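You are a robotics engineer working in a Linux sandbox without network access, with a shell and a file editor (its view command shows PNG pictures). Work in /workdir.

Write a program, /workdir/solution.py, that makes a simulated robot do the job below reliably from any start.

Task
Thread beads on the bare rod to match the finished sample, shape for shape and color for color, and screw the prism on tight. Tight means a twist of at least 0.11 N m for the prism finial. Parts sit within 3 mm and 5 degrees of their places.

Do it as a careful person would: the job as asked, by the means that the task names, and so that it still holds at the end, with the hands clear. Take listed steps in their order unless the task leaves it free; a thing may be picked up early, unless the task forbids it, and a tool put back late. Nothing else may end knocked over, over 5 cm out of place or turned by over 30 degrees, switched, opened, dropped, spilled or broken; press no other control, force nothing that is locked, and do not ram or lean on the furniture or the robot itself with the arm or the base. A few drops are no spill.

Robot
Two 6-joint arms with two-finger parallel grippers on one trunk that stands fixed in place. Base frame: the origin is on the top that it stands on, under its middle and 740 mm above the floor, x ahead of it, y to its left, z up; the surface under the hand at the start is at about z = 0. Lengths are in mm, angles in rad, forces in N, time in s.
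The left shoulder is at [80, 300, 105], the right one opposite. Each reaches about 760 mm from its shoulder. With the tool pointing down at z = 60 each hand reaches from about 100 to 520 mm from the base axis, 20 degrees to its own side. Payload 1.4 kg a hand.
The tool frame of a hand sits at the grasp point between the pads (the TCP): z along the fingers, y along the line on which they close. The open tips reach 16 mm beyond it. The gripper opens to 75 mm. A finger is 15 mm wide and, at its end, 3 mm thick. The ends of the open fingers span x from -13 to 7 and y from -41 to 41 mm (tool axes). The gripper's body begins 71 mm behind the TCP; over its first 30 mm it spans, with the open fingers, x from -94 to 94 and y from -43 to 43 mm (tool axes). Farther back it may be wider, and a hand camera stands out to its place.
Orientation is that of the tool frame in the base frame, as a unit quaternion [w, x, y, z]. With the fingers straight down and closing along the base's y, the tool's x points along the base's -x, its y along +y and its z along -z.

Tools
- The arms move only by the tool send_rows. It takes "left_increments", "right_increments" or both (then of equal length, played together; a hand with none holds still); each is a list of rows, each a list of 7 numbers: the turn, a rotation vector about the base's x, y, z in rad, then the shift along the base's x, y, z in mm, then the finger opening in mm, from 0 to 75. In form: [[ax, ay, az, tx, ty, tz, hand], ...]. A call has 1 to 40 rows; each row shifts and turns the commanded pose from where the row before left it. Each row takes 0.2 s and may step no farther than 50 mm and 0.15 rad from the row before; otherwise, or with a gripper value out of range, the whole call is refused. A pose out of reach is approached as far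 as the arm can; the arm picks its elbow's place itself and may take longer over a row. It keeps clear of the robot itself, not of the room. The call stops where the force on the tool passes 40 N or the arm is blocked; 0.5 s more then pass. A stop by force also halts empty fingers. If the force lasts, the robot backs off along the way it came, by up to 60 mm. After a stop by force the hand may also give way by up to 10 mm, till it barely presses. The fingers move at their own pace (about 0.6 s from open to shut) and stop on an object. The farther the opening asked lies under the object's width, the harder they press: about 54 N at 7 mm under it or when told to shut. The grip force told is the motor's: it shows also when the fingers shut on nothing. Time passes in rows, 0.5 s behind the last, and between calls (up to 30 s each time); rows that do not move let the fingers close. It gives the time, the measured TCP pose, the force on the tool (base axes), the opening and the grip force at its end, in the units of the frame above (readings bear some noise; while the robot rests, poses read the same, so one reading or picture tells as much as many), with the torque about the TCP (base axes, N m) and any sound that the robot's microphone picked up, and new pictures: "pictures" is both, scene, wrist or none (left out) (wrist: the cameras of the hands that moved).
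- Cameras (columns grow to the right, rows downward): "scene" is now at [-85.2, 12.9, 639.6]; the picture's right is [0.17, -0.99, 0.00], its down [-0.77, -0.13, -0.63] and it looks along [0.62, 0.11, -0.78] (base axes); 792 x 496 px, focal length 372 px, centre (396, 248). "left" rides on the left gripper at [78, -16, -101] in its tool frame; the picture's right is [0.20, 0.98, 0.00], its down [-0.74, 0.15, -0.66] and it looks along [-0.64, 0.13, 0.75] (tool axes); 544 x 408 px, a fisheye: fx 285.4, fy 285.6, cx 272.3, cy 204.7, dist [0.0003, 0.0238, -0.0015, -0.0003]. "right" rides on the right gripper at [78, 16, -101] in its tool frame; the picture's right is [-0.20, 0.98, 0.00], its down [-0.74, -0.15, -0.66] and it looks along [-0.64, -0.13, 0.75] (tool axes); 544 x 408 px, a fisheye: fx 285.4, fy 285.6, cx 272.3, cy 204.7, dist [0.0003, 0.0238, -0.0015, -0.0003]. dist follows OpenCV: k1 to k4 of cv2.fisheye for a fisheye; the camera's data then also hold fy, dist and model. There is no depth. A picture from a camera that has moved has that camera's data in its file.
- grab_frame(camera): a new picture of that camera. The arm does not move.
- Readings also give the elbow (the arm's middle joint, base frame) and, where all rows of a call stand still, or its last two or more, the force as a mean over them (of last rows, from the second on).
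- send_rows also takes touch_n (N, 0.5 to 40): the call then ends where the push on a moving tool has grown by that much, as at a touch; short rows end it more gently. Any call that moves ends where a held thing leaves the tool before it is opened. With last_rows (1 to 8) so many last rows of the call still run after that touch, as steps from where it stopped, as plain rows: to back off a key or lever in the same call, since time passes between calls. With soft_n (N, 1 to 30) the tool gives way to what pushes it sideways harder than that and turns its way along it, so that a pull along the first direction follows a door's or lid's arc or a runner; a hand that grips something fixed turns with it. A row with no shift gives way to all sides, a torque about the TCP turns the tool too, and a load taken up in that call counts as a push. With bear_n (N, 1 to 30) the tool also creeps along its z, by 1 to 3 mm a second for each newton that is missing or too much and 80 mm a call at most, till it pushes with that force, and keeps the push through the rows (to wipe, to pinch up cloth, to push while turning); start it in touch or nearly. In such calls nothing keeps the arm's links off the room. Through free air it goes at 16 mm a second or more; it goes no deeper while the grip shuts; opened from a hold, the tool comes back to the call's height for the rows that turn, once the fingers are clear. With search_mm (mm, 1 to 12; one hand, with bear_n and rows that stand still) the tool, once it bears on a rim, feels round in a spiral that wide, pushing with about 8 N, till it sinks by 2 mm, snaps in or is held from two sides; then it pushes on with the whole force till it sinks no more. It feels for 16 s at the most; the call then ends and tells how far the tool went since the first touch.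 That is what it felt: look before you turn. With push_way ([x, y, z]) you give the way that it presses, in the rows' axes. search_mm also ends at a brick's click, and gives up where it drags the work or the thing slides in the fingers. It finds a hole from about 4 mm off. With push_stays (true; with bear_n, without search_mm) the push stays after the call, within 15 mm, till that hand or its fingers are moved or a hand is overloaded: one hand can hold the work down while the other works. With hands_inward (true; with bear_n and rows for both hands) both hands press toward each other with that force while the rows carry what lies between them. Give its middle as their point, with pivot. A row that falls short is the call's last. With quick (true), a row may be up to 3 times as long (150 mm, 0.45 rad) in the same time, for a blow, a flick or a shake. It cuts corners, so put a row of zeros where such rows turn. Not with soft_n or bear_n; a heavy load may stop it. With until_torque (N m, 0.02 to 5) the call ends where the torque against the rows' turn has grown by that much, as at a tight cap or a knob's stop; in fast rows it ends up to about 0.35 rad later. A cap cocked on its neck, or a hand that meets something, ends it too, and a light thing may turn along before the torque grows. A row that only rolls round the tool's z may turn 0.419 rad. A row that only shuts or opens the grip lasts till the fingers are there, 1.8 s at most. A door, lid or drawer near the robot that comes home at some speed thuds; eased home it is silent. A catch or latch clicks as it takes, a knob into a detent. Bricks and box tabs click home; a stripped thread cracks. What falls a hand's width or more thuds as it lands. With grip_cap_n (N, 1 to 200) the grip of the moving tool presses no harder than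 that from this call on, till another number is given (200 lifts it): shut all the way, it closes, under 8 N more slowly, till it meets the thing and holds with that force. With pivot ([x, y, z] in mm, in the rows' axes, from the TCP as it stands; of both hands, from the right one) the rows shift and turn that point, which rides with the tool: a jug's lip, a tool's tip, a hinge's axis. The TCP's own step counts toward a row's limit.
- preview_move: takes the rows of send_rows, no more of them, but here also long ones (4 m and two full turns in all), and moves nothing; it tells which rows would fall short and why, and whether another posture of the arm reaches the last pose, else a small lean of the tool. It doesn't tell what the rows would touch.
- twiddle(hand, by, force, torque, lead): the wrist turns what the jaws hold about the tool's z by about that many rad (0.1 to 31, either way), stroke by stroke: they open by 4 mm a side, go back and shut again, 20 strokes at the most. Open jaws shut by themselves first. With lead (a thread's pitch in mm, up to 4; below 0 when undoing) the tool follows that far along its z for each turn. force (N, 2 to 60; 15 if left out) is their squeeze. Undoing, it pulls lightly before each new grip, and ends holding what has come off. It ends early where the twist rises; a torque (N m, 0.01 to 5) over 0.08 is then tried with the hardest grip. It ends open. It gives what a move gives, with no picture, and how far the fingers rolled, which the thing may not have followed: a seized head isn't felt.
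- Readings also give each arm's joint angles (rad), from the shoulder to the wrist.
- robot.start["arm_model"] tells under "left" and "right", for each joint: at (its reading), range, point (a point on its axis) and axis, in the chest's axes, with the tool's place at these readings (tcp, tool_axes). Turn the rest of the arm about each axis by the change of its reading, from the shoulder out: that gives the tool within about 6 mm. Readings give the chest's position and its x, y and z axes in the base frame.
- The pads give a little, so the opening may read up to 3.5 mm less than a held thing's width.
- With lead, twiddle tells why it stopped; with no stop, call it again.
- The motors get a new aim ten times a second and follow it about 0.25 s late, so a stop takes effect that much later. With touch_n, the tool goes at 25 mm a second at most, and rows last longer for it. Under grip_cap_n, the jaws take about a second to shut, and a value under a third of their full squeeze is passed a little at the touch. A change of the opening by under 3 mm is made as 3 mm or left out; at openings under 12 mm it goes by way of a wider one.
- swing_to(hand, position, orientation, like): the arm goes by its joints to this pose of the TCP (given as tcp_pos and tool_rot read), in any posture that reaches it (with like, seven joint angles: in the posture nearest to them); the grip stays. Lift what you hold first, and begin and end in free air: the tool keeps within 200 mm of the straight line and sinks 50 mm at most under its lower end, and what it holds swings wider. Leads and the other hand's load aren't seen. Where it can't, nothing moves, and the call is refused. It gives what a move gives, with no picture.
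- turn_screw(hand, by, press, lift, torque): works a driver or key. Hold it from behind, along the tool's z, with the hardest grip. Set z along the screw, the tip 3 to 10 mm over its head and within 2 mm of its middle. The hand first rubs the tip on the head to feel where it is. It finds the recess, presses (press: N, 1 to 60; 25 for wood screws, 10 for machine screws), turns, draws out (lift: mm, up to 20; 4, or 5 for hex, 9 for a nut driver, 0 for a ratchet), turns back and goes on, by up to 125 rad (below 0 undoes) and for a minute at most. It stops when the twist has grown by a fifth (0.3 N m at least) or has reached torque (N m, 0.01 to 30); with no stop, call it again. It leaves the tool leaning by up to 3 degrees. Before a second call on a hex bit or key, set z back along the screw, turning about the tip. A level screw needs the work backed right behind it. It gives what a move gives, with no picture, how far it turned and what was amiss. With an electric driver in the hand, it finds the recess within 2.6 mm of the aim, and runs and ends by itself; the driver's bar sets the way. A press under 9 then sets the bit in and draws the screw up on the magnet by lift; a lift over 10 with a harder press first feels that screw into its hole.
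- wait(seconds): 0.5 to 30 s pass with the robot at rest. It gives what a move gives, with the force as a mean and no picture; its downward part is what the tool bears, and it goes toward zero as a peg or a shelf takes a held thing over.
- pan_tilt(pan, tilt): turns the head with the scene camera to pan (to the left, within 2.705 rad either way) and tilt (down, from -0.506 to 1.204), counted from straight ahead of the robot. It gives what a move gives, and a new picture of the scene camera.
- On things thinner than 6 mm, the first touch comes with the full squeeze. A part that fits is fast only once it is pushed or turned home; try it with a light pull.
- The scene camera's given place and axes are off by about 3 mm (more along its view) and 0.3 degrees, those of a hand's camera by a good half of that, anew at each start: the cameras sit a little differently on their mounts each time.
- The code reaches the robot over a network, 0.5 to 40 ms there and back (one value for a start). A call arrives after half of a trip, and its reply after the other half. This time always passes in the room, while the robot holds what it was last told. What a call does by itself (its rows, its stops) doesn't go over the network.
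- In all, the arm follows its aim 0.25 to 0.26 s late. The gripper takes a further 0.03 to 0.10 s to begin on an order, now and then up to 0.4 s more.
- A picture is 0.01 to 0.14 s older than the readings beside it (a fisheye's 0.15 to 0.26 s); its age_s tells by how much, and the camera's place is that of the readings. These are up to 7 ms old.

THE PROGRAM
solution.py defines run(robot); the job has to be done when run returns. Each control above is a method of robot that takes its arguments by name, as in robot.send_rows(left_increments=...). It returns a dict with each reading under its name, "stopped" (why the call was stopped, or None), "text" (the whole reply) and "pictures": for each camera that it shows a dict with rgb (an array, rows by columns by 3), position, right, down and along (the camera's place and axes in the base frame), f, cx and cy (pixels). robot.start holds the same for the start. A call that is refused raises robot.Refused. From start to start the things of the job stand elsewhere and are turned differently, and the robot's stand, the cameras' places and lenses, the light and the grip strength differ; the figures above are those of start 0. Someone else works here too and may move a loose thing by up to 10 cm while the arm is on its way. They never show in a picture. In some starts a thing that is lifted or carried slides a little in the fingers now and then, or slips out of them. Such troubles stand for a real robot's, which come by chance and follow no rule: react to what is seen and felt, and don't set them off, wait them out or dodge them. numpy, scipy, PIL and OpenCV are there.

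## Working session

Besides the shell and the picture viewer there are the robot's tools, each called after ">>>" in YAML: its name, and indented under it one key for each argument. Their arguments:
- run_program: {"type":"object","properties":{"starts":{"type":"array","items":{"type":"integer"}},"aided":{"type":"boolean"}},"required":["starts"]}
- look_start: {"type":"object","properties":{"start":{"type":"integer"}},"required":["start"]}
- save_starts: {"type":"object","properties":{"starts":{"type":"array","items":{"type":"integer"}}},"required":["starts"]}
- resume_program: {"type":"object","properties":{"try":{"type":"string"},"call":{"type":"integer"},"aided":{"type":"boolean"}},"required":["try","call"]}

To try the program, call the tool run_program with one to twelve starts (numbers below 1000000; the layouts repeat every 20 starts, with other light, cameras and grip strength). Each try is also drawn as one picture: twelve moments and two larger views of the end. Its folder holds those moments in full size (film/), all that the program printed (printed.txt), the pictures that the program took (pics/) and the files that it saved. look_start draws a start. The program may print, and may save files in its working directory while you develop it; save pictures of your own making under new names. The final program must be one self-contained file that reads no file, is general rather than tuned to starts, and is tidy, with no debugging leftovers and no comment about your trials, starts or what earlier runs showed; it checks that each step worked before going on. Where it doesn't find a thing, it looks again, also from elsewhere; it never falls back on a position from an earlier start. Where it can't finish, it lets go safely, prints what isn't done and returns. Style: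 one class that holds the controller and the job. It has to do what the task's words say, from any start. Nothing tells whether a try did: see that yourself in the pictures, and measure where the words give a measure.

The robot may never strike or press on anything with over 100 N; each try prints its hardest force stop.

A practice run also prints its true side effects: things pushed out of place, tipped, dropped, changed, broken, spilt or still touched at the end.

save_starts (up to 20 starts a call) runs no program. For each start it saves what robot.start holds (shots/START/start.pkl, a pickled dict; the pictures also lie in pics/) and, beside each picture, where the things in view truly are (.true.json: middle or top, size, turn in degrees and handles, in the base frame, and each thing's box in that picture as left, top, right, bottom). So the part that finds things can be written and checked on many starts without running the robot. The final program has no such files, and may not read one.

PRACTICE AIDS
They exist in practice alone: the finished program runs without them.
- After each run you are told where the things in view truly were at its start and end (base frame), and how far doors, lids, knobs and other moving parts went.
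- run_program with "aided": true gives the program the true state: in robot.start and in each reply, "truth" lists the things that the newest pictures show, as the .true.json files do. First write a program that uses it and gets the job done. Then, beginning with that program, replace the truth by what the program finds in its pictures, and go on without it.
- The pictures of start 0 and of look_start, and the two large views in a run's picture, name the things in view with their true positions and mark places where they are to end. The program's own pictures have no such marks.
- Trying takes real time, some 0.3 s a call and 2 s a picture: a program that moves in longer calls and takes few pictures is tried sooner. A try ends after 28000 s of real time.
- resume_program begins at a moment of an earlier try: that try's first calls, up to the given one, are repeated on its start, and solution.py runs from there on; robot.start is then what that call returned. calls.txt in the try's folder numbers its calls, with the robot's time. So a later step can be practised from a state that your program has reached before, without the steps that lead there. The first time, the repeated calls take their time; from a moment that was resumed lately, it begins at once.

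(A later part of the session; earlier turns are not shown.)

```bash
cd /workdir && cat src/f_job.py
```

```text
# ---------------------------------------------------------------- the job

HEAD_POLE = [block((0, 0), 25, 60), block((0, 0), 90, 46), block((-35, 0), 250, 35), block((-130, 0), 560, 45)]
PAD = np.array([0.0, 0.0, 7.0])
TIP_CORNERS = np.array([[7, 0, 16], [-2, 0, 16]])
MOST_LEAD = np.array([0.06, 0.06, 0.06, 9, 9, 12])
LIFT, HOVER, CLEAR = 60, 10, 28
HOLDING_FORCE = 12
SEATING_TWIST, TIGHT_TWIST, AIMED_TWIST = 0.07, 0.14, 0.2


def make_thing(kind, colour, p, R=np.eye(3)):
    return SimpleNamespace(kind=kind, colour=colour, shape=None, p=p, R=R, sights={}, fits={}, holes={}, scores={},
                           examined=[], faith=0)


def length_of(thing):
    return 2 * PRISM_HALF if thing.kind == "prism" else SHAPES[thing.shape].height


def extent(thing, way):
    vertices = np.vstack([NUT, GLASS]) if thing.kind == "prism" else SHAPES[thing.shape].vertices
    return np.ptp(way @ thing.R @ vertices.T, axis=-1)


def lying(thing):
    return abs(thing.R[2, 2]) < 0.95


def hole_of(bead):
    """The way that a bead's hole runs by all its sightings, and how sure that is."""
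    evidence = sum(bead.holes.values(), 0.25 * (HOLE_POSES[:, 2, 2] > 0.99))
    return HOLE_POSES[np.argmax(evidence), :, 2], evidence.max()


def steepness(view, p):
    return unit(view.p - p)[2]


def name_of(thing):
    return "the prism" if thing.colour == "brass" else f"the {thing.shape} {thing.colour} bead"


def make_load(thing, p, R):
    """A thing as it sits in a tool that takes it at this pose."""
    axes = R.T @ thing.R
    if thing.kind == "bead" and lying(thing) and axes[0, 2] > 0:
        axes = axes * [1, -1, -1]
    return SimpleNamespace(thing=thing, p=(thing.p - p) @ R, R=axes, rest_axes=axes, lean=np.arctan2(-R[2, 0], -R[2, 2]),
                           size=PRISM_HALF if thing.kind == "prism" else 17, width=extent(thing, R[:, 1]),
                           tries=2 * (abs(axes[1, 2]) < 0.1))


def raised(p, R, height):
    """The tool pose on the way up from this one, which runs between straight up and straight back."""
    return p + np.asarray(height)[..., None] * unit(UP - R[..., 2]), R


def pose_on_rod(load, heading, tip, gap):
    """The tool pose that holds the load upright, its lower end this far over the rod's tip; high up it draws back."""
    axis = load.R[:, 2]
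    R = attitude(heading, np.arctan2(-axis[0], -axis[2]))
    R = turn(np.cross(R @ axis, UP)) @ R
    back = np.maximum(gap - HOVER, 0)[..., None] * 1.5 * yawed(heading)[..., 0]
    return tip + np.multiply.outer(gap + length_of(load.thing) / 2, UP) - back - R @ load.p, R


def pose_on_prism(middle, heading, lean):
    R = attitude(heading, lean)
    return middle + 5 * UP - 4 * R[..., 2], R


class BeadThreader:
    def __init__(self, robot):
        self.robot = robot
        self.arms = [make_arm(robot.start, side) for side in ("left", "right")]
        self.head = SimpleNamespace(side="scene", errors=np.zeros(6))
        self.random = np.random.default_rng(0)
        self.reply = self.rod = self.sample = None
        self.loose, self.former, self.clutter, self.pattern, self.stack = [], [], [], [], []
        self.occupied = np.zeros(CELLS.shape[:2], bool)
        self.combed = self.tight = False
        self.read(robot.start)

    # ------------------------------------------------------------ moving

    def read(self, reply):
        self.reply = reply
        for arm in self.arms:
            q = read_joints(arm, reply)
            arm.play = np.clip(arm.play - (q[0] - arm.q[0]), -BACKLASH, BACKLASH)
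            arm.q, arm.width = q, reply[arm.side + "_gripper_width"]
            arm.p, arm.R = true_pose(arm, q, arm.play)

    def other(self, arm):
        return self.arms[arm is self.arms[0]]

    def send(self, arm, postures):
        """Sends a row for each posture and tells whether all of them ran."""
        points, _, axes = chain(arm, np.reshape(postures, (-1, 6)))
        rows = []
        for p, R in zip(points[:, 6], axes):
            before, arm.aim, arm.command = arm.command, (p, R), (p + arm.lead[3:], turn(arm.lead[:3]) @ R)
            step = difference(arm.command, before)
            parts = 1 + int(max(norm(step[:3]) / 0.149, norm(step[3:]) / 49))
            rows += [np.r_[step / parts, arm.opening].tolist()] * parts
        for first in range(0, len(rows), 40):
            self.read(self.robot.send_rows(**{arm.side + "_increments": rows[first:first + 40]}))
            cut_short = self.reply["stopped"] or "out of reach" in self.reply["text"]
            if cut_short:
                arm.aim = arm.command = tool_reading(self.reply, arm.side)
            if arm.load is not None and (arm.width < 0.4 * arm.load.width or "left the tool" in self.reply["text"]):
                lost, arm.load = arm.load.thing, None
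                raise RuntimeError(f"{name_of(lost)} left the fingers")
            if cut_short:
                return False
        return True

    def trim(self, arm, shift_gain, turn_gain=0.0):
        """Makes the next rows take up a share of what the soft joints trail their command by."""
        trail = difference(arm.aim, tool_reading(self.reply, arm.side))
        arm.lead = np.clip(arm.lead + np.r_[turn_gain * trail[:3], shift_gain * trail[3:]], -MOST_LEAD, MOST_LEAD)

    def follow(self, arm, postures, pace):
        """Runs through closely spaced postures at up to pace mm a row, easing in and out."""
        points, _, R = chain(arm, postures)
        turned = np.maximum(norm(turn_vector(R[1:] @ inverse(R[:-1]))), np.abs(np.diff(postures, axis=0)).max(1))
        along = np.r_[0, np.cumsum(np.maximum(norm(np.diff(points[:, 6], axis=0)), 300 * turned) + 1e-6)]
        count = int(np.ceil(along[-1] / pace)) + 3
        steps = np.minimum(np.minimum(np.arange(count) + 1, count - np.arange(count)), 4)
        return self.send(arm, interpolate(np.cumsum(steps) / steps.sum() * along[-1], along, postures))

    def glide(self, arm, p, R, pace=20):
        share = np.linspace(0, 1, 12)[:, None]
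        postures = solve(arm, arm.p + share * (p - arm.p), turn(share * turn_vector(R @ arm.R.T)) @ arm.R)
        return self.follow(arm, np.clip(postures, arm.low - 0.03, arm.high + 0.03), pace)

    def settle(self, arm, p, R, tolerance, tries=5):
        for _ in range(tries):
            if norm((p - arm.p) * [1, 1, 0.6]) < tolerance:
                break
            self.trim(arm, 0.8, 0.3)
            self.send(arm, solve(arm, p, R))
        return norm(p - arm.p)

    def travel(self, arm, goal):
        for _ in range(4):
            if norm((goal - arm.q) * JOINT_LEVERS) < 25:
                return
            path = find_path(arm, goal, self.room(arm), self.random)
            if path is None:
                break
            arm.lead *= 0.5
            self.trim(arm, 0.3, 0.3)
            self.follow(arm, np.vstack([joint_line(a, b) for a, b in zip(path, path[1:])]), 40)
            if self.reply["stopped"]:
                break
        arm.failed.append(goal)
        raise RuntimeError(f"the {arm.side} arm found no free way")

    def park(self, *arms):
        for arm in arms:
            self.travel(arm, arm.parked)

    def grip(self, arm, opening, force=200):
        arm.opening = float(opening)
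        self.read(self.robot.send_rows(**{arm.side + "_increments": [[0] * 6 + [arm.opening]]}, grip_cap_n=force))

    # ------------------------------------------------------------ the room as it is known

    def stack_top(self):
        return SEAT + sum(length_of(piece) - BEDDING for piece in self.stack)

    def rod_tip(self):
        return self.rod.p * LEVEL + ROD_TOP * UP

    def room(self, mover=None, without=None, parked=False, foot_top=FOOT_TOP):
        blocks = HEAD_POLE + self.clutter
        for thing in self.loose:
            if thing is not without:
                half = (PRISM_HALF - PRISM_RADIUS, 0) if thing.kind == "prism" else (0, 0)
                blocks.append(block(thing.p, thing.p[2] + extent(thing, UP) / 2, 17, bearing(thing.R[:, 2]), half))
        for stand in filter(None, (self.rod, self.sample)):
            blocks.append(block(stand.p, foot_top, 0, bearing(stand.R[:, 0]), (FOOT_HALF, FOOT_HALF)))
            if stand is not without:
                top = SAMPLE_TOP if stand is self.sample else self.stack_top()
                blocks += [block(stand.p, top, 17), block(stand.p, ROD_TOP, 3)]
        balls = [arm_balls(arm, arm.parked if parked else arm.q, arm.width) for arm in self.arms if arm is not mover]
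        return SimpleNamespace(blocks=blocks, balls=np.vstack(balls))

    def floor_at(self, p):
        on_foot = any(np.abs((p - stand.p) @ stand.R)[:2].max() < FOOT_HALF for stand in (self.rod, self.sample))
        return FOOT_TOP if on_foot else 0

    def retire(self, thing):
        """Keeps the sightings of a thing that leaves its place, for they still tell about the cameras."""
        if len(thing.sights) > 1:
            self.former.append(SimpleNamespace(p=thing.p, sights=thing.sights))
        thing.sights = {}

    def forget(self, thing):
        self.retire(thing)
        self.loose = [other for other in self.loose if other is not thing]

    # ------------------------------------------------------------ seeing

    def look(self, *cameras):
        self.read(self.robot.wait(seconds=0.5))
        views = []
        for camera in cameras:
            view = make_view(self.robot.grab_frame(camera=camera.side)["pictures"][camera.side])
            scene = camera is self.head
            view.camera, view.key = camera, "scene" if scene else (camera.side, self.reply["t"])
            view.state = np.r_[view.p, turn_vector(view.R)] if scene else np.r_[camera.q, camera.play]
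            self.place_view(view)
            views.append(view)
        return views

    def place_view(self, view):
        view.p, view.R = camera_pose(view.camera, view.state)
        view.jaws = [(arm.p + sign * (arm.width / 2 + 1) * arm.R[:, 1], arm.R * [1, sign, 1])
                     for arm in self.arms for sign in (1, -1)]

    def adjust(self, view):
        calibrate(self.arms + [self.head], [self.rod, self.sample] + self.loose + self.former)
        self.read(self.reply)
        self.place_view(view)

    def in_sight(self, view, p, thing=None):
        return (in_frame(view, p, 18 * view.f[0] / norm(p - view.p)) and not behind_fingers(view, p[None])[0]
                and not hidden(view.p, p, self.room(without=thing)))

    def note(self, view, thing, seen, offset=0 * UP, blur=1.0):
        doubt = blur * np.hypot(0.35 / view.f[0], 0.4 / norm(seen - view.p))
        thing.sights[view.key, round(offset[2])] = SimpleNamespace(
            side=view.camera.side, state=view.state, way=unit(seen - view.p) @ view.R, offset=offset, doubt=doubt)

    def follow_up(self, view, thing, seen):
        """Takes a thing that shows clearly beside its known place as moved."""
        if norm(np.cross(unit(seen - view.p), thing.p - view.p)) > 4 or not thing.sights:
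            self.retire(thing)
            thing.p = landing(view, seen - view.p, thing.p[2])
            thing.fits, thing.holes, thing.examined = {}, {}, []

    def fit_loose(self, view, thing, reach):
        """How each shape that the thing may have fits near its known place, and the best of these fits."""
        if thing.kind == "prism":
            found = fit_prism(view, thing.p + NUT_MIDDLE * thing.R[:, 2], reach)
            return {"prism": found}, found
        base, (hole, evidence) = thing.p * LEVEL + self.floor_at(thing.p) * UP, hole_of(thing)
        for axes in ([hole], [hole, *yawed(np.arange(0, 180, 15) * DEG)[:, 0]]):
            fits = {shape: fit_loose_bead(view, thing.colour, base, shape, axes, reach) for shape in shapes_of(thing.colour)}
            best = max(fits.values(), key=lambda found: found.score)
            if evidence > 0.6 or best.match > (0.75 if thing.colour in HUES else 0.9):
                break
        return fits, best

    def sight_loose(self, view, thing, reach, needed, trusted=True):
        """Seeks a bead or the prism near its known place and notes where, in what shape and how turned it shows."""
        fits, found = self.fit_loose(view, thing, reach)
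        if found.match < needed * (0.55 if thing.kind == "prism" else 1):
            return False
        before = hole_of(thing)[0]
        if trusted:
            self.follow_up(view, thing, found.p)
        if thing.kind == "bead" and thing.colour in HUES:
            thing.holes[view.key] = hole_depths(view, found.p, 22 if found is fits["cube"] else 27)
            if abs(rest_poses("round", hole_of(thing)[0])[0, :, 2] @ rest_poses("round", before)[0, :, 2]) < 0.99:
                thing.fits = {}
                fits, found = self.fit_loose(view, thing, reach)
        thing.fits[view.key] = (view.f[0] / norm(thing.p - view.p) * found.match) ** 3, fits
        weights, all_fits = zip(*thing.fits.values())
        thing.scores = {shape: np.average([f[shape].score for f in all_fits], weights=weights) for shape in fits}
        thing.shape = max(fits, key=thing.scores.get)
        thing.R = all_fits[np.argmax(weights)][thing.shape].R
        thing.p = thing.p * LEVEL + (self.floor_at(thing.p) + extent(thing, UP) / 2) * UP
        self.note(view, thing, found.p, blur=4 if lying(thing) else 0.9 / found.match)
        return True

    def sight_stand(self, view, stand):
        """Notes where a stand's foot and its bare tip show."""
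        foot = fit([view], [(FOOT_FACE, "white")], stand.p, stand.R, [3, 3, 3, 0, 0, 0.1], 6)
        if self.in_sight(view, stand.p, stand) and steepness(view, stand.p) > 0.25 and foot.match > 0.5:
            if view.camera is self.head:
                self.follow_up(view, stand, foot.p)
                stand.R = foot.R
            self.note(view, stand, foot.p)
        bare = stand is self.rod and self.stack_top() < ROD_TOP - 30
        if bare and view.camera is not self.head and self.in_sight(view, self.rod_tip(), stand):
            tip = fit([view], [rod_part(25)], self.rod_tip(), stand.R, [3, 3, 3, 0, 0, 0], 6)
            if tip.match > 0.55:
                self.note(view, stand, tip.p, self.rod_tip() - stand.p, 1.5)

    def candidates(self, view):
        """Things that may show in a picture and are not yet known."""
        spots = []
        for colour, way, width in colour_blobs(view, self.loose):
            p = landing(view, way, 13 + self.floor_at(landing(view, way, 13 + FOOT_TOP)))
            if 11 < width * norm(p - view.p) < (28 if colour == "brass" else 42):
                spots.append((colour, p))
        for colour, p in spots + list(disc_spots(view)):
            known = any(norm(p - thing.p) < (18 if thing.kind == "bead" else 30)
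                        for thing in [self.rod, self.sample] + self.loose)
            inside = (WORK_LOW < p[:2]).all() and (p[:2] < WORK_HIGH).all()
            if inside and not known and steepness(view, p) > 0.45 and self.in_sight(view, p):
                yield make_thing("prism", colour, p - NUT_MIDDLE * UP) if colour == "brass" else make_thing("bead", colour, p)

    def survey(self, view):
        """Brings what is known of the room, the arms and the cameras up to date with a picture."""
        self.clutter = []
        for stand in (self.rod, self.sample):
            self.sight_stand(view, stand)
        for thing in self.loose:
            if self.in_sight(view, thing.p, thing) and (view.camera is self.head or norm(thing.p - view.p) < 520):
                steep = steepness(view, thing.p) > 0.35
                seen = self.sight_loose(view, thing, 7, 0.55, trusted=steep)
                thing.faith = min(thing.faith + steep * (1 if seen else -1), 2)
                if thing.faith < 0:
                    self.forget(thing)
        self.adjust(view)
        for thing in self.candidates(view):
            if self.sight_loose(view, thing, 8, 0.72 if thing.kind == "bead" and thing.colour in HUES else 0.82):
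                self.loose.append(thing)
                self.occupied &= norm(CELLS - thing.p) > 45
        if view.camera is self.head:
            mark_clutter(view, self.room(), self.occupied)
        self.clutter = clutter_blocks(self.occupied)

    def find_stands(self, view):
        """Finds the sample and the rod where they are not yet known, or no longer stand."""
        feet = find_feet(view)
        if self.sample is None or self.rod is None:
            self.sample = next((make_thing("stand", None, f.p, f.R) for f in feet if f.beaded and not f.bare), self.sample)
            self.rod = next((make_thing("stand", None, f.p, f.R) for f in feet if f.bare), self.rod)
        else:
            feet = [foot for foot in feet if foot.match > 0.65]
            apart = np.array([[norm(foot.p - stand.p) for foot in feet] for stand in (self.rod, self.sample)])
            for i, j in zip(*linear_sum_assignment(np.minimum(apart, 150))):
                if apart[i, j] < 150:
                    stand = (self.rod, self.sample)[i]
                    self.follow_up(view, stand, feet[j].p)
                    stand.R = feet[j].R
        return self.sample is not None and self.rod is not None

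    def overview(self):
        """Surveys the whole table from the head, with the arms out of the way."""
        self.park(*self.arms)
        for pan in (0, 0.4, -0.4):
            if norm(np.subtract(self.reply["head pan, tilt"], [pan, 0.98])) > 0.02:
                self.read(self.robot.pan_tilt(pan=pan, tilt=0.98))
            view, = self.look(self.head)
            if self.find_stands(view):
                self.survey(view)
                return view
        raise RuntimeError("the rod or the sample is nowhere to be seen")

    def vantages(self, arm, target, distances, elevations, margin, subject=None, roll=0.0):
        """Free postures from which the hand's camera has a point in clear sight, and the camera's place in each."""
        uniform = self.random.uniform
        for count, aside in ((1200, 0), (4000, 0.7)):
            heading = bearing(target - arm.base) + (1.5 + aside) * uniform(-1, 1, count)
            down = uniform(*elevations, count) * DEG
            way = attitude(heading, np.pi / 2 - down)[..., 2]
            eyes = target - uniform(*distances, (count, 1)) * way
            R = attitude(heading + uniform(-aside, aside, count), uniform(58 - 25 * aside, 75, count) * DEG - down)
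            R = turn(way * uniform(-roll, roll, (count, 1))) @ R
            q, local = solve(arm, eyes - R @ arm.eye, R), apply(inverse(R @ arm.eye_axes), way)
            fine = (slack(arm, q) > 0.05) & (np.abs(local[:, 0]) < 0.68) & (np.abs(local[:, 1] + 0.34) < 0.24)
            q, eyes = q[fine], eyes[fine]
            good = (clearance(arm, q, self.room(arm), 75) > margin) & ~hidden(eyes, target, self.room(arm, subject))
            if good.sum() > 5:
                break
        return q[good], eyes[good]

    def look_from(self, arm, q):
        arm.opening = 75.0
        self.travel(arm, q)
        return self.look(arm)[0]

    def learn_arm(self, arm):
        """Learns an arm's errors by looking at the beads and the rod from postures that differ widely."""
        visited, aligned = [], 0
        for _ in range(14):
            beads = np.array([thing.p for thing in self.loose if thing.colour in HUES])
            if aligned < 5:
                target = beads[self.random.choice(len(beads), 4 if aligned else 30)].mean(0)
                q, _ = self.vantages(arm, target, (230, 420), (35, 80), 35 if aligned > 1 else 60, roll=0.2 * aligned)
            else:
                q, _ = self.vantages(arm, self.rod_tip(), (170, 300), (15, 45), 25, self.rod)
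            if not len(q):
                continue
            eyes, axes = eye_pose(arm, q)
            local = unit(beads - eyes[:, None]) @ axes
            shown = ((local[..., 2] > 0.72) & (-0.5 < local[..., 1]) & (local[..., 1] < -0.1)).sum(1)
            novelty = np.min([norm(q - earlier) for earlier in visited], axis=0) if visited else 0
            visited.append(q[np.argmax(np.minimum(shown, 5) + 0.1 * shown + aligned * novelty)])
            view = self.look_from(arm, visited[-1])
            if aligned < 5:
                if not align(view, self.loose):
                    continue
                for thing in self.loose:
                    if thing.kind == "bead" and self.in_sight(view, thing.p, thing):
                        self.sight_loose(view, thing, 12, 0.6, trusted=False)
                self.adjust(view)
            self.survey(view)
            if aligned in (3, 5):
                self.survey(*self.look(self.head))
            aligned += 1
            if aligned == 8:
                break
        if aligned < 3:
            raise RuntimeError(f"the {arm.side} hand's camera did not recognise the beads")

    def side_views(self, arm, stand):
        """Pictures of a stand's column from the side, at three heights."""
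        views = []
        for height in (60, 140, 220):
            target = stand.p * LEVEL + height * UP
            q, eyes = self.vantages(arm, target, (170, 380), (0, 25), 25, stand)
            if len(q):
                views.append(self.look_from(arm, q[np.argmin(norm(eyes - target) + 1.5 * (eyes - target)[:, 2])]))
                self.survey(views[-1])
        return views

    def study(self):
        """Finds the things, calibrates the arms and reads the sample."""
        for arm in self.arms:
            self.glide(arm, *true_pose(arm, arm.parked * [0, 1, 1, 1, 1, 1]), 30)
        self.overview()
        if sum(thing.colour in HUES for thing in self.loose) < 3:
            raise RuntimeError("the beads are nowhere to be seen")
        for arm in self.arms:
            self.learn_arm(arm)
            self.overview()
        views = []
        for _ in range(3):
            for arm in self.arms:
                views += self.side_views(arm, self.sample)
                self.park(arm)
            for view in views:
                view.p, view.R = camera_pose(view.camera, view.state)
            self.pattern = views and read_stack(views, self.sample.p)
            if self.pattern:
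                print("The sample, from the bottom:", ", ".join(f"{bead.shape} {bead.colour}" for bead in self.pattern))
                return
        raise RuntimeError("the sample could not be read")
```

```bash
cd /workdir && cat src/g_handling.py
```

```text
    # ------------------------------------------------------------ choosing and planning

    def wanted(self):
        """The loose thing that goes on the rod next, or None if none is known."""
        slots = self.pattern[len(self.stack):]
        if not slots:
            prisms = [thing for thing in self.loose if thing.kind == "prism"]
            return max(prisms, key=lambda thing: thing.faith + thing.scores["prism"], default=None)
        slots = [slot for slot in slots if slot.colour == slots[0].colour]
        beads = [thing for thing in self.loose if thing.colour == slots[0].colour]
        misfit = np.full((len(slots), len(beads) + len(slots)), 0.15 if self.combed else 0.03)
        for i, slot in enumerate(slots):
            for k, bead in enumerate(beads):
                common = max(slot.scores[shape] + bead.scores[shape] for shape in bead.scores)
                misfit[i, k] = slot.scores[slot.shape] + 0.99 * bead.scores[bead.shape] - common - 0.002 * bead.faith
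        choice = linear_sum_assignment(misfit)[1][0]
        return beads[choice] if choice < len(beads) else None

    def examine(self, bead):
        """Looks at a coloured bead from new sides till its shape and the way of its hole are plain."""
        for _ in range(6):
            plain = hole_of(bead)[1] > 0.9 and any(weight > 0.5 for weight, _ in bead.fits.values())
            if plain or len(bead.examined) == 5 or not any(bead is thing for thing in self.loose):
                return
            options = []
            for arm in self.arms:
                q, eyes = self.vantages(arm, bead.p, (160, 320), (30, 60), 25, bead)
                apart = np.subtract.outer(bearing(eyes - bead.p), bead.examined)
                novelty = (np.abs(np.sin(apart)) + 0.5 * np.abs(np.sin(apart / 2))).min(1, initial=1.4)
                merit = novelty - norm(eyes - bead.p) / 400 - unit(eyes - bead.p)[:, 2]
                options += zip(merit, [arm] * len(q), q, bearing(eyes - bead.p))
            if options:
                _, arm, q, side = max(options, key=lambda option: option[0])
                bead.examined.append(side)
                self.park(self.other(arm))
                self.survey(self.look_from(arm, q))

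    def seek(self):
        """The thing that goes on next; the hands' cameras comb the table if the head does not see it."""
        colours = [slot.colour for slot in self.pattern[len(self.stack):][:1] if slot.colour in HUES]
        spots = [stand.p * LEVEL + 100 * unit(stand.p * LEVEL) + 13 * UP for stand in (self.rod, self.sample)]
        spots += [np.array([x, y, 13.0]) for x in (330, 540, 120) for y in (120, -120, 370, -370)]
        for spot in spots:
            for arm in sorted(self.arms, key=lambda arm: norm(arm.base - spot)):
                for bead in self.loose:
                    if bead.colour in colours:
                        self.examine(bead)
                if self.combed or self.wanted() is not None:
                    return self.wanted()
                self.park(self.other(arm))
                q, eyes = self.vantages(arm, spot, (220, 420), (35, 85), 30)
                if len(q):
                    self.survey(self.look_from(arm, q[np.argmax(unit(eyes - spot)[:, 2])]))
        self.combed = True
        return self.seek()

    def rod_heading(self, arm, load):
        """The best heading at which this arm can put its load on the rod, and its merit (-inf if there is none)."""
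        headings = bearing(self.rod.p - arm.base) + np.arange(-70, 71, 5) * DEG
        gaps = np.array([[-10 if load.thing.kind == "prism" else -50], [HOVER], [CLEAR]])
        q = solve(arm, *pose_on_rod(load, headings, self.rod_tip(), gaps))
        free, gap = slack(arm, q).min(0), clearance(arm, q, self.room(arm, self.rod, parked=True), 50).min(0)
        across = np.abs(np.sin(headings - bearing(self.rod.p - self.other(arm).base)))
        merit = np.where((free > 0.01) & (gap > 12), 10 * np.minimum(free, 0.2) + np.minimum(gap, 40) / 20 + across
                         - 0.7 * np.abs(q[1, :, 4]), -np.inf)
        return headings[np.argmax(merit)], merit.max()

    def over_table(self, arm, p, R, room, opening):
        """For tool poses at the table: the postures above them, and a merit that is -inf where the way down is barred."""
        q = solve(arm, *raised(p, R, [[0], [LIFT / 2], [LIFT]]))
        free, gap = slack(arm, q).min(0), np.full(len(p), -1.0)
        gap[free > 0.01] = clearance(arm, q[:, free > 0.01], room, opening, tips_down=True).min(0)
        failures = sum(np.exp(-norm(q[2] - posture) / 0.7) for posture in arm.failed)
        return q[2], np.where(gap > 0, 10 * np.minimum(free, 0.15) + 1.5 * np.sqrt(np.clip(gap, 0, 18))
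                              - 0.7 * np.abs(q[0, :, 4]) - 0.3 * np.abs(q[0, :, 5]) - 5 * failures, -np.inf)

    def grasps(self, arm, thing, room):
        """The ways in which an arm can take a thing, best first."""
        if lying(thing):
            headings = bearing(thing.R[:, 2]) + np.arange(0, 360, 180 if thing.kind == "prism" else 90) * DEG
            leans = np.arange(-45, 46, 7.5)
        else:
            sides = SHAPES[thing.shape].sides
            headings = bearing(thing.R[:, 0]) + (np.arange(sides) + 0.5) * 2 * np.pi / sides
            leans = np.array([-30, -15, 0, 15, 30, 34, 38, 42, 45, 47])
        heading, lean = combinations(headings, leans * DEG)
        R = attitude(heading, lean)
        p = thing.p - R @ PAD
        p[:, 2] = np.maximum(p[:, 2], thing.p[2] - extent(thing, UP) / 2 + 1.5 - (R @ TIP_CORNERS.T)[:, 2].min(1))
        opening = extent(thing, R[..., 1]).max() + 15
        above, merit = self.over_table(arm, p, R, room, opening)
        merit = merit + 2 * np.exp(-norm((above - arm.q) * JOINT_LEVERS) / 40) - lying(thing) * np.abs(lean + 0.4)
        return [SimpleNamespace(arm=arm, p=p[i], R=R[i], above=above[i], merit=merit[i], opening=opening,
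                                load=make_load(thing, p[i], R[i])) for i in np.argsort(-merit) if merit[i] > -np.inf]

    def direct_grasp(self, thing, known_as):
        """The best grasp with which a thing can go straight to the rod."""
        best = None
        for arm in self.arms:
            at_rod = {}
            for grasp in self.grasps(arm, thing, self.room(arm, known_as, parked=True)):
                key = tuple(np.round(grasp.load.R[:, 2], 2))
                if key not in at_rod:
                    at_rod[key] = self.rod_heading(arm, grasp.load)[1] if grasp.load.tries else -np.inf
                grasp.merit += at_rod[key]
                if grasp.merit > (-np.inf if best is None else best.merit):
                    best = grasp
        return best

    def handy_place(self, arm, load):
        """A free place to put a load down, if possible one from which it can go straight to the rod."""
        room = self.room(arm, load.thing, parked=True)
        spots = self.random.uniform([130, -330, 0], [480, 330, 0], (4000, 3))
        space = np.minimum(block_gaps(spots, room.blocks), 70)
        spots, space = spots[space > 40][:500] + extent(load.thing, UP) / 2 * UP, space[space > 40][:500]
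        R = attitude(bearing(spots - arm.base) + self.random.uniform(-2, 2, len(spots)), load.lean)
        p = spots - R @ load.p
        above, merit = self.over_table(arm, p, R, room, load.width + 15)
        merit, places = merit + space / 15, []
        for i in self.random.permutation(np.argsort(-merit)[:min(120, np.isfinite(merit).sum())])[:40]:
            moved = make_thing(load.thing.kind, load.thing.colour, spots[i], R[i] @ load.rest_axes)
            moved.shape, moved.scores = load.thing.shape, load.thing.scores
            then = self.direct_grasp(moved, load.thing)
            places.append(SimpleNamespace(p=p[i], R=R[i], above=above[i], thing=moved, useful=then is not None,
                                          merit=merit[i] + (then.merit if then else -10)))
            if sum(place.useful for place in places) == 8:
                break
        return max(places, key=lambda place: place.merit, default=None)

    def plan_grasp(self, thing):
        """The grasp that takes a thing to the rod or, where none does so well, to a handier place."""
        best = self.direct_grasp(thing, thing)
        if best is not None and best.merit > 6.5:
            return best
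        for arm in self.arms:
            for grasp in self.grasps(arm, thing, self.room(arm, thing, parked=True))[:1]:
                place = self.handy_place(arm, grasp.load)
                grasp.merit -= 0 if place and place.useful else 20
                if place and (best is None or grasp.merit > best.merit):
                    best, grasp.load.tries = grasp, 0
        if best is None:
            raise RuntimeError(f"no hand can get at {name_of(thing)}")
        return best

    # ------------------------------------------------------------ taking and putting down

    def approach(self):
        """Brings a hand over the next thing and makes sure of it from close by; gives the grasp."""
        for _ in range(8):
            thing = self.seek()
            if thing is None:
                break
            grasp = self.plan_grasp(thing)
            arm = grasp.arm
            self.park(self.other(arm))
            view = self.look_from(arm, grasp.above)
            self.survey(view)
            if view.key not in thing.fits and not self.sight_loose(view, thing, 14, 0.5):
                self.forget(thing)
                self.overview()
            elif self.seek() is thing:
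                grasp = self.plan_grasp(thing)
                if grasp.arm is arm and norm((grasp.above - arm.q) * JOINT_LEVERS) < 90:
                    return grasp
        raise RuntimeError("the next piece was not found")

    def take(self, grasp):
        arm, thing = grasp.arm, grasp.load.thing
        arm.opening = float(grasp.opening)
        self.travel(arm, grasp.above)
        for height, tolerance in ((32, 2), (6, 1.5), (0, 0.9)):
            p, R = raised(grasp.p, grasp.R, height)
            if not self.glide(arm, p, R, 10) or norm(arm.p - p) > 9 or self.settle(arm, p, R, tolerance, 3) > 5:
                break
        else:
            self.grip(arm, 0, 40)
            if -7 < arm.width - grasp.load.width < 5:
                self.forget(thing)
                arm.load = grasp.load
                arm.load.p = (thing.p - arm.p) @ arm.R * [1, 0, 1]
            else:
                self.grip(arm, grasp.opening)
        self.glide(arm, *raised(grasp.p, grasp.R, LIFT))
        if arm.load is None:
            arm.failed.append(grasp.above)
            raise RuntimeError(f"the fingers did not get hold of {name_of(thing)}")
        return arm

    def put_down(self, arm):
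        load, arm.load = arm.load, None
        place = self.handy_place(arm, load)
        arm.load = load
        if place is None:
            raise RuntimeError(f"there is no free place for {name_of(load.thing)}")
        self.travel(arm, place.above)
        self.glide(arm, place.p + 10 * UP, place.R)
        self.settle(arm, place.p + 10 * UP, place.R, 2, 3)
        self.glide(arm, place.p - 2 * UP, place.R, 3)
        arm.load = None
        self.grip(arm, load.width + 15)
        self.loose.append(place.thing)
        self.glide(arm, *raised(place.p, place.R, LIFT))

    # ------------------------------------------------------------ threading

    def watch_from_side(self, holder):
        """Brings the other hand's camera to where it sees the rod's tip across the holder's line of sight."""
        arm, tip = self.other(holder), self.rod_tip()
        q, eyes = self.vantages(arm, tip, (170, 400), (2, 18), 25, self.rod)
        if not len(q):
            raise RuntimeError("there is no place to watch the rod from")
        along = unit((eyes - tip) * LEVEL) @ unit((eye_pose(holder, holder.q)[0] - tip) * LEVEL)
        arm.opening = 75.0
        self.travel(arm, q[np.argmin(norm(eyes - tip) + 300 * (along - 0.15) ** 2)])

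    def measure_rod(self, views, tip):
        """Finds the rod's tip in the hands' pictures, and shifts the views to agree on it."""
        free = ROD_TOP - self.stack_top() - 1
        parts = [rod_part(min(free, length)) for length in (12, 45)]
        if free < 20:
            top = self.stack[-1]
            parts = [(SHAPES[top.shape].vertices @ top.R.T + (top.p[2] - ROD_TOP) * UP, top.colour)]
        rod = fit(views, parts, tip, np.eye(3), [4, 4, 3, 0.004, 0.004, 0.1], 10)
        for view in views:
            single = fit([view], parts, rod.p, rod.R, [1, 1, 2, 0, 0, 0], 2)
            if single.match < 0.3:
                raise RuntimeError("the rod is not where it stood")
            view.shift = rod.p - single.p
            view.p = view.p + view.shift
        return rod.p if free >= 20 else fit(views, [(rod_part(free)[0], None)], rod.p, rod.R, [0.7, 0.7, 0, 0, 0, 0]).p

    def measure_load(self, arm, views, reach):
        """Finds how the load sits in the fingers, and gives the middle of its lower end."""
        load, thing = arm.load, arm.load.thing
        part = NUT if thing.kind == "prism" else SHAPES[thing.shape].vertices, thing.colour if thing.colour in HUES else None
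        found = fit(views, [part], arm.p + arm.R @ load.p, arm.R @ load.R, [3, 3, 3, 0.015, 0.015, 0.05], reach)
        if found.match < 0.25:
            raise RuntimeError(f"{name_of(thing)} does not show in the fingers")
        load.p, load.R = (found.p - arm.p) @ arm.R, arm.R.T @ found.R
        return found.p - found.R[:, 2] * length_of(thing) / 2

    def enter(self, arm, heading, tip, depth):
        """Lowers the load in small steps, steering it sideways, till it is this deep over the tip or goes no farther."""
        p, R = pose_on_rod(arm.load, heading, tip, 0)
        self.glide(arm, p + 2.5 * UP, R, 3)
        self.settle(arm, p + 2.5 * UP, R, 0.6, 6)
        for sunk in np.arange(0, 30, 2):
            self.trim(arm, 0.8 * LEVEL)
            self.send(arm, solve(arm, p - np.outer([sunk - 1, sunk], UP), R))
            if not sunk - 14 + 8 * abs(R[2, 2]) < p[2] - arm.p[2] < depth:
                break

    def slip_on(self, arm, heading, tip):
        """Steers the load onto the rod by both hands' cameras; gives the rod's tip."""
        load, cameras = arm.load, (arm, self.other(arm))
        prism = load.thing.kind == "prism"
        for _ in range(6):
            views = self.look(*cameras)
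            tip = self.measure_rod(views, tip)
            self.measure_load(arm, views, 8)
            self.enter(arm, heading, tip, 5.5 if prism else 7)
            after = self.look(*cameras)
            for view, earlier in zip(after, views):
                view.p = view.p + earlier.shift
            tip = self.measure_rod(after, tip) if prism else tip
            end = self.measure_load(arm, after, 5) - tip
            if norm(end[:2]) < 3.5 and end[2] < (-2.5 if prism else -4.5):
                return tip
            self.glide(arm, *pose_on_rod(load, heading, tip, HOVER), 5)
            caught = self.settle(arm, *pose_on_rod(load, heading, tip, HOVER), 3, 2) > HOVER
            if caught and norm(end[:2]) < 3.5:
                arm.lead *= 0.3
                self.glide(arm, *pose_on_rod(load, heading, tip, -10), 3)
                return tip
        raise RuntimeError(f"{name_of(load.thing)} would not go on the rod")

    def shows_on_rod(self, view, piece):
        if piece.kind == "prism":
            return fit_nut(view, piece.p + 3 * UP).match > 0.35
        base, cue = piece.p - length_of(piece) / 2 * UP, piece.colour if piece.colour in HUES else None
        found = fit_threaded_bead(view, cue, base, piece.shape, 5)
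        piece.R = found.R
        return found.match > 0.4 and colour_at([view], found.p) == piece.colour

    def confirm(self, arm, piece):
        """Counts a piece as mounted if it shows on top of the stack from the side."""
        piece.p = self.rod.p * LEVEL + (self.stack_top() + length_of(piece) / 2) * UP
        self.stack.append(piece)
        for arm in (self.other(arm), arm):
            q, eyes = self.vantages(arm, piece.p, (170, 380), (0, 35), 25, self.rod)
            if len(q) and self.shows_on_rod(self.look_from(arm, q[np.argmin(norm(eyes - piece.p) + eyes[:, 2])]), piece):
                return
        self.stack.pop()

    def thread(self, arm):
        """Brings the load to the rod, puts it on and lets go."""
        load, tip = arm.load, self.rod_tip()
        load.tries -= 1
        heading = self.rod_heading(arm, load)[0]
        self.travel(arm, solve(arm, *pose_on_rod(load, heading, tip, CLEAR)))
        self.settle(arm, *pose_on_rod(load, heading, tip, CLEAR), 3)
        self.measure_rod(self.look(arm), tip)
        try:
            self.glide(arm, *pose_on_rod(load, heading, tip, HOVER), 5)
            self.settle(arm, *pose_on_rod(load, heading, tip, HOVER), 3, 2)
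            self.watch_from_side(arm)
            tip = self.slip_on(arm, heading, tip)
            if load.thing.kind == "bead":
                self.glide(arm, *pose_on_rod(load, heading, tip, max(-50, self.stack_top() + 2 - ROD_TOP)), 6)
            arm.load = None
            self.grip(arm, load.width + 22)
        finally:
            self.glide(arm, *pose_on_rod(load, heading, tip, CLEAR), 15)
            if arm.load is None:
                self.confirm(arm, load.thing)

    def mount_next(self):
        """Puts the next bead, or after the last one the prism, on the rod."""
        count, reason = len(self.stack), "the next piece did not get onto the rod"
        for arm in self.arms:
            arm.failed = []
        for attempt in range(14):
            self.combed &= attempt % 7 > 0
            try:
                self.overview()
                arm = next((arm for arm in self.arms if arm.load), None) or self.take(self.approach())
                if arm.load.tries:
                    self.thread(arm)
                else:
                    self.put_down(arm)
            except (RuntimeError, self.robot.Refused) as trouble:
                reason = str(trouble)
                print(f"A setback: {reason}.")
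            if len(self.stack) > count:
                return
        raise RuntimeError(reason)

    # ------------------------------------------------------------ screwing

    def plan_strokes(self, arm):
        """The merit, the lean and the falling headings of this arm's longest free stroke round the prism, or None."""
        room, plans = self.room(arm, self.rod, parked=True), []
        headings = bearing(self.rod.p - arm.base) - np.arange(-90, 91, 10) * DEG
        for lean in np.arange(45, 81, 5) * DEG:
            p, R = pose_on_prism(self.stack[-1].p, headings, lean)
            q = solve(arm, np.array([p, p - 55 * R[..., 2]]), R)
            free = (slack(arm, q) > 0.04) & (clearance(arm, q, room, 75) > 18) & (np.abs(q[..., 4]) < 1.15)
            for first, last in zip(*np.triu_indices(len(headings), 2)):
                if last - first < 12 and free[0, first:last + 1].all() and free[1, (first + last + 1) // 2]:
                    merit = last - first - 5 * abs(lean - 60 * DEG) - np.abs(q[0, [first, last], 4]).max()
                    plans.append(SimpleNamespace(arm=arm, merit=merit, lean=lean, headings=headings[first:last + 1],
                                                 postures=q[:, first:last + 1].reshape(-1, 6)))
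        return max(plans, key=lambda plan: plan.merit, default=None)

    def plan_hold(self, strokes):
        """The best pose in which the other hand presses its fingertips on the foot, clear of the strokes, or None."""
        arm, uniform, count = self.other(strokes.arm), self.random.uniform, 3000
        room = self.room(arm, foot_top=FOOT_TOP - 20)
        room.balls = arm_balls(strokes.arm, strokes.postures[::2], 75)[:, :len(LINK_BALLS) + len(HAND_BALLS)].reshape(-1, 4)
        R = attitude(bearing(self.rod.p - arm.base) + uniform(-1.5, 1.5, count), uniform(0, 55, count) * DEG)
        spots = uniform(-FOOT_HALF, FOOT_HALF, (count, 3)) * LEVEL
        inside = (np.abs(spots) + 15 * np.abs(R[..., 1] @ self.rod.R)).max(1) < FOOT_HALF - 8
        spots, R = spots[inside] @ self.rod.R.T, R[inside]
        p = self.rod.p + spots - R @ TIP_CORNERS[0]
        above, merit = self.over_table(arm, p, R, room, 30)
        best = np.argmax(merit - norm(spots) / 15)
        return SimpleNamespace(arm=arm, p=p[best], R=R[best], above=above[best]) if merit[best] > -np.inf else None

    def hold_foot(self, hold):
        """Presses on the foot, which would otherwise turn along before the prism is tight."""
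        arm = hold.arm
        arm.opening = 30.0
        self.travel(arm, hold.above)
        self.glide(arm, hold.p + 6 * UP, hold.R, 10)
        self.settle(arm, hold.p + 6 * UP, hold.R, 1.5, 3)
        q = solve(arm, hold.p, hold.R)
        self.send(arm, [pressing(arm, q, -force * UP) for force in np.linspace(0, HOLDING_FORCE, 12)])
        if norm(arm.p - hold.p) > 12:
            raise RuntimeError("the fingertips did not come to rest on the foot")

    def twist(self, arm, readings=1):
        """The torque on the hand about the rod's axis."""
        twists = [self.reply[arm.side + "_wrist_torque"][2]]
        for _ in range(readings - 1):
            self.read(self.robot.wait(seconds=0.5))
            twists.append(self.reply[arm.side + "_wrist_torque"][2])
        return np.mean(twists)

    def circle(self, arm, middles, headings, lean):
        postures = np.vstack([arm.q, solve(arm, *pose_on_prism(middles, headings, lean))])
        if not self.follow(arm, postures, 25):
            raise RuntimeError("the hand was stopped on its way round the prism")

    def sight_prism(self, arm, middle):
        found = fit_nut(*self.look(arm), middle)
        if found.match < 0.3:
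            raise RuntimeError("the prism does not show on the rod")
        return found.p

    def stroke(self, plan, middles, idle):
        """Grips the prism, turns it in small steps while feeling its twist, and lets go."""
        arm, headings = plan.arm, plan.headings
        self.grip(arm, 0)
        if not 24 < arm.width < 38:
            raise RuntimeError("the fingers did not get hold of the prism")
        step, twists = 0.0, [0]
        while step < len(headings) - 1 and not self.tight:
            step += 0.4 if twists[-1] > SEATING_TWIST else 1
            *middle, heading, zero = interpolate(step, np.arange(len(headings)), np.c_[middles, headings, idle])
            self.circle(arm, np.array(middle), heading, plan.lean)
            twists.append(self.twist(arm, 5 if self.twist(arm) - zero > SEATING_TWIST else 1) - zero)
            self.tight = twists[-1] > AIMED_TWIST or min(twists[-8:]) > TIGHT_TWIST
        self.grip(arm, 70)

    def turn_prism(self, plan):
        """Turns the prism clockwise, stroke by stroke, till the twist shows that it is tight."""
        arm, lean, headings = plan.arm, plan.lean, plan.headings
        half, middles, idle = len(headings) // 2, np.tile(self.stack[-1].p + 4 * UP, (len(headings), 1)), []
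        p, R = pose_on_prism(middles[half], headings[half], lean)
        arm.opening = 70.0
        self.travel(arm, solve(arm, p - 55 * R[:, 2], R))
        try:
            self.glide(arm, p, R, 10)
            self.circle(arm, middles[half::-1], headings[half::-1], lean)
            for i, heading in enumerate(headings):
                self.circle(arm, middles[i], heading, lean)
                idle.append(self.twist(arm, 3))
                middles[i:] = self.sight_prism(arm, middles[i])
            idle = np.polyval(np.polyfit(headings[1:], idle[1:], 1), headings)
            middles = np.vander(headings, 3) @ np.polyfit(headings, middles, 2)
            for _ in range(int(9 * 2 * np.pi / np.ptp(headings))):
                self.circle(arm, middles[::-1], headings[::-1], lean)
                middles += self.sight_prism(arm, middles[0]) - middles[0]
                self.settle(arm, *pose_on_prism(middles[0], headings[0], lean), 1.2, 3)
                self.stroke(plan, middles, idle)
                if self.tight:
                    return
            raise RuntimeError("the prism does not get tight")
        finally:
            self.grip(arm, 70)
            here = np.argmin(np.abs(wrap(headings - bearing(arm.R[:, 2]))))
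            way = np.linspace(here, half, abs(half - here) + 1).astype(int)
            self.circle(arm, middles[way], headings[way], lean)
            self.glide(arm, p - 55 * R[:, 2], R, 10)

    def screw(self):
        """Screws the prism tight with one hand while the other holds the foot."""
        self.overview()
        plans = [(plan, self.plan_hold(plan)) for plan in map(self.plan_strokes, self.arms) if plan]
        plans = [(plan, hold) for plan, hold in plans if hold]
        if not plans:
            raise RuntimeError("the hands have no room to hold the foot and turn the prism")
        plan, hold = max(plans, key=lambda pair: pair[0].merit)
        try:
            self.hold_foot(hold)
            self.turn_prism(plan)
        finally:
            if norm(hold.arm.p - hold.p) < LIFT / 2:
                self.send(hold.arm, [pressing(hold.arm, hold.arm.q, -force * UP) for force in np.linspace(HOLDING_FORCE, 0, 8)])
                self.glide(hold.arm, *raised(hold.p, hold.R, LIFT), 10)

    # ------------------------------------------------------------ the whole job

    def leave(self):
        """Puts down what is still held and takes the hands away."""
        for arm in sorted(self.arms, key=lambda arm: arm.load is not None):
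            try:
                if arm.load is not None:
                    self.put_down(arm)
                self.park(arm)
            except (RuntimeError, self.robot.Refused) as trouble:
                print(f"The {arm.side} hand is not clear: {trouble}.")

    def run(self):
        try:
            self.study()
            for _ in range(len(self.pattern) + 1):
                self.mount_next()
            self.screw()
            print("Done: the beads match the sample and the prism is screwed on tight.")
        except (RuntimeError, self.robot.Refused) as trouble:
            missing = [name_of(bead) for bead in self.pattern[len(self.stack):]] if self.pattern else ["the beads"]
            missing.append("the prism" if len(self.stack) <= len(self.pattern) else "tightening the prism")
            print(f"Stopped, because {trouble}. Not done: {', '.join(missing)}.")
        finally:
            self.leave()


def run(robot):
    BeadThreader(robot).run()
```

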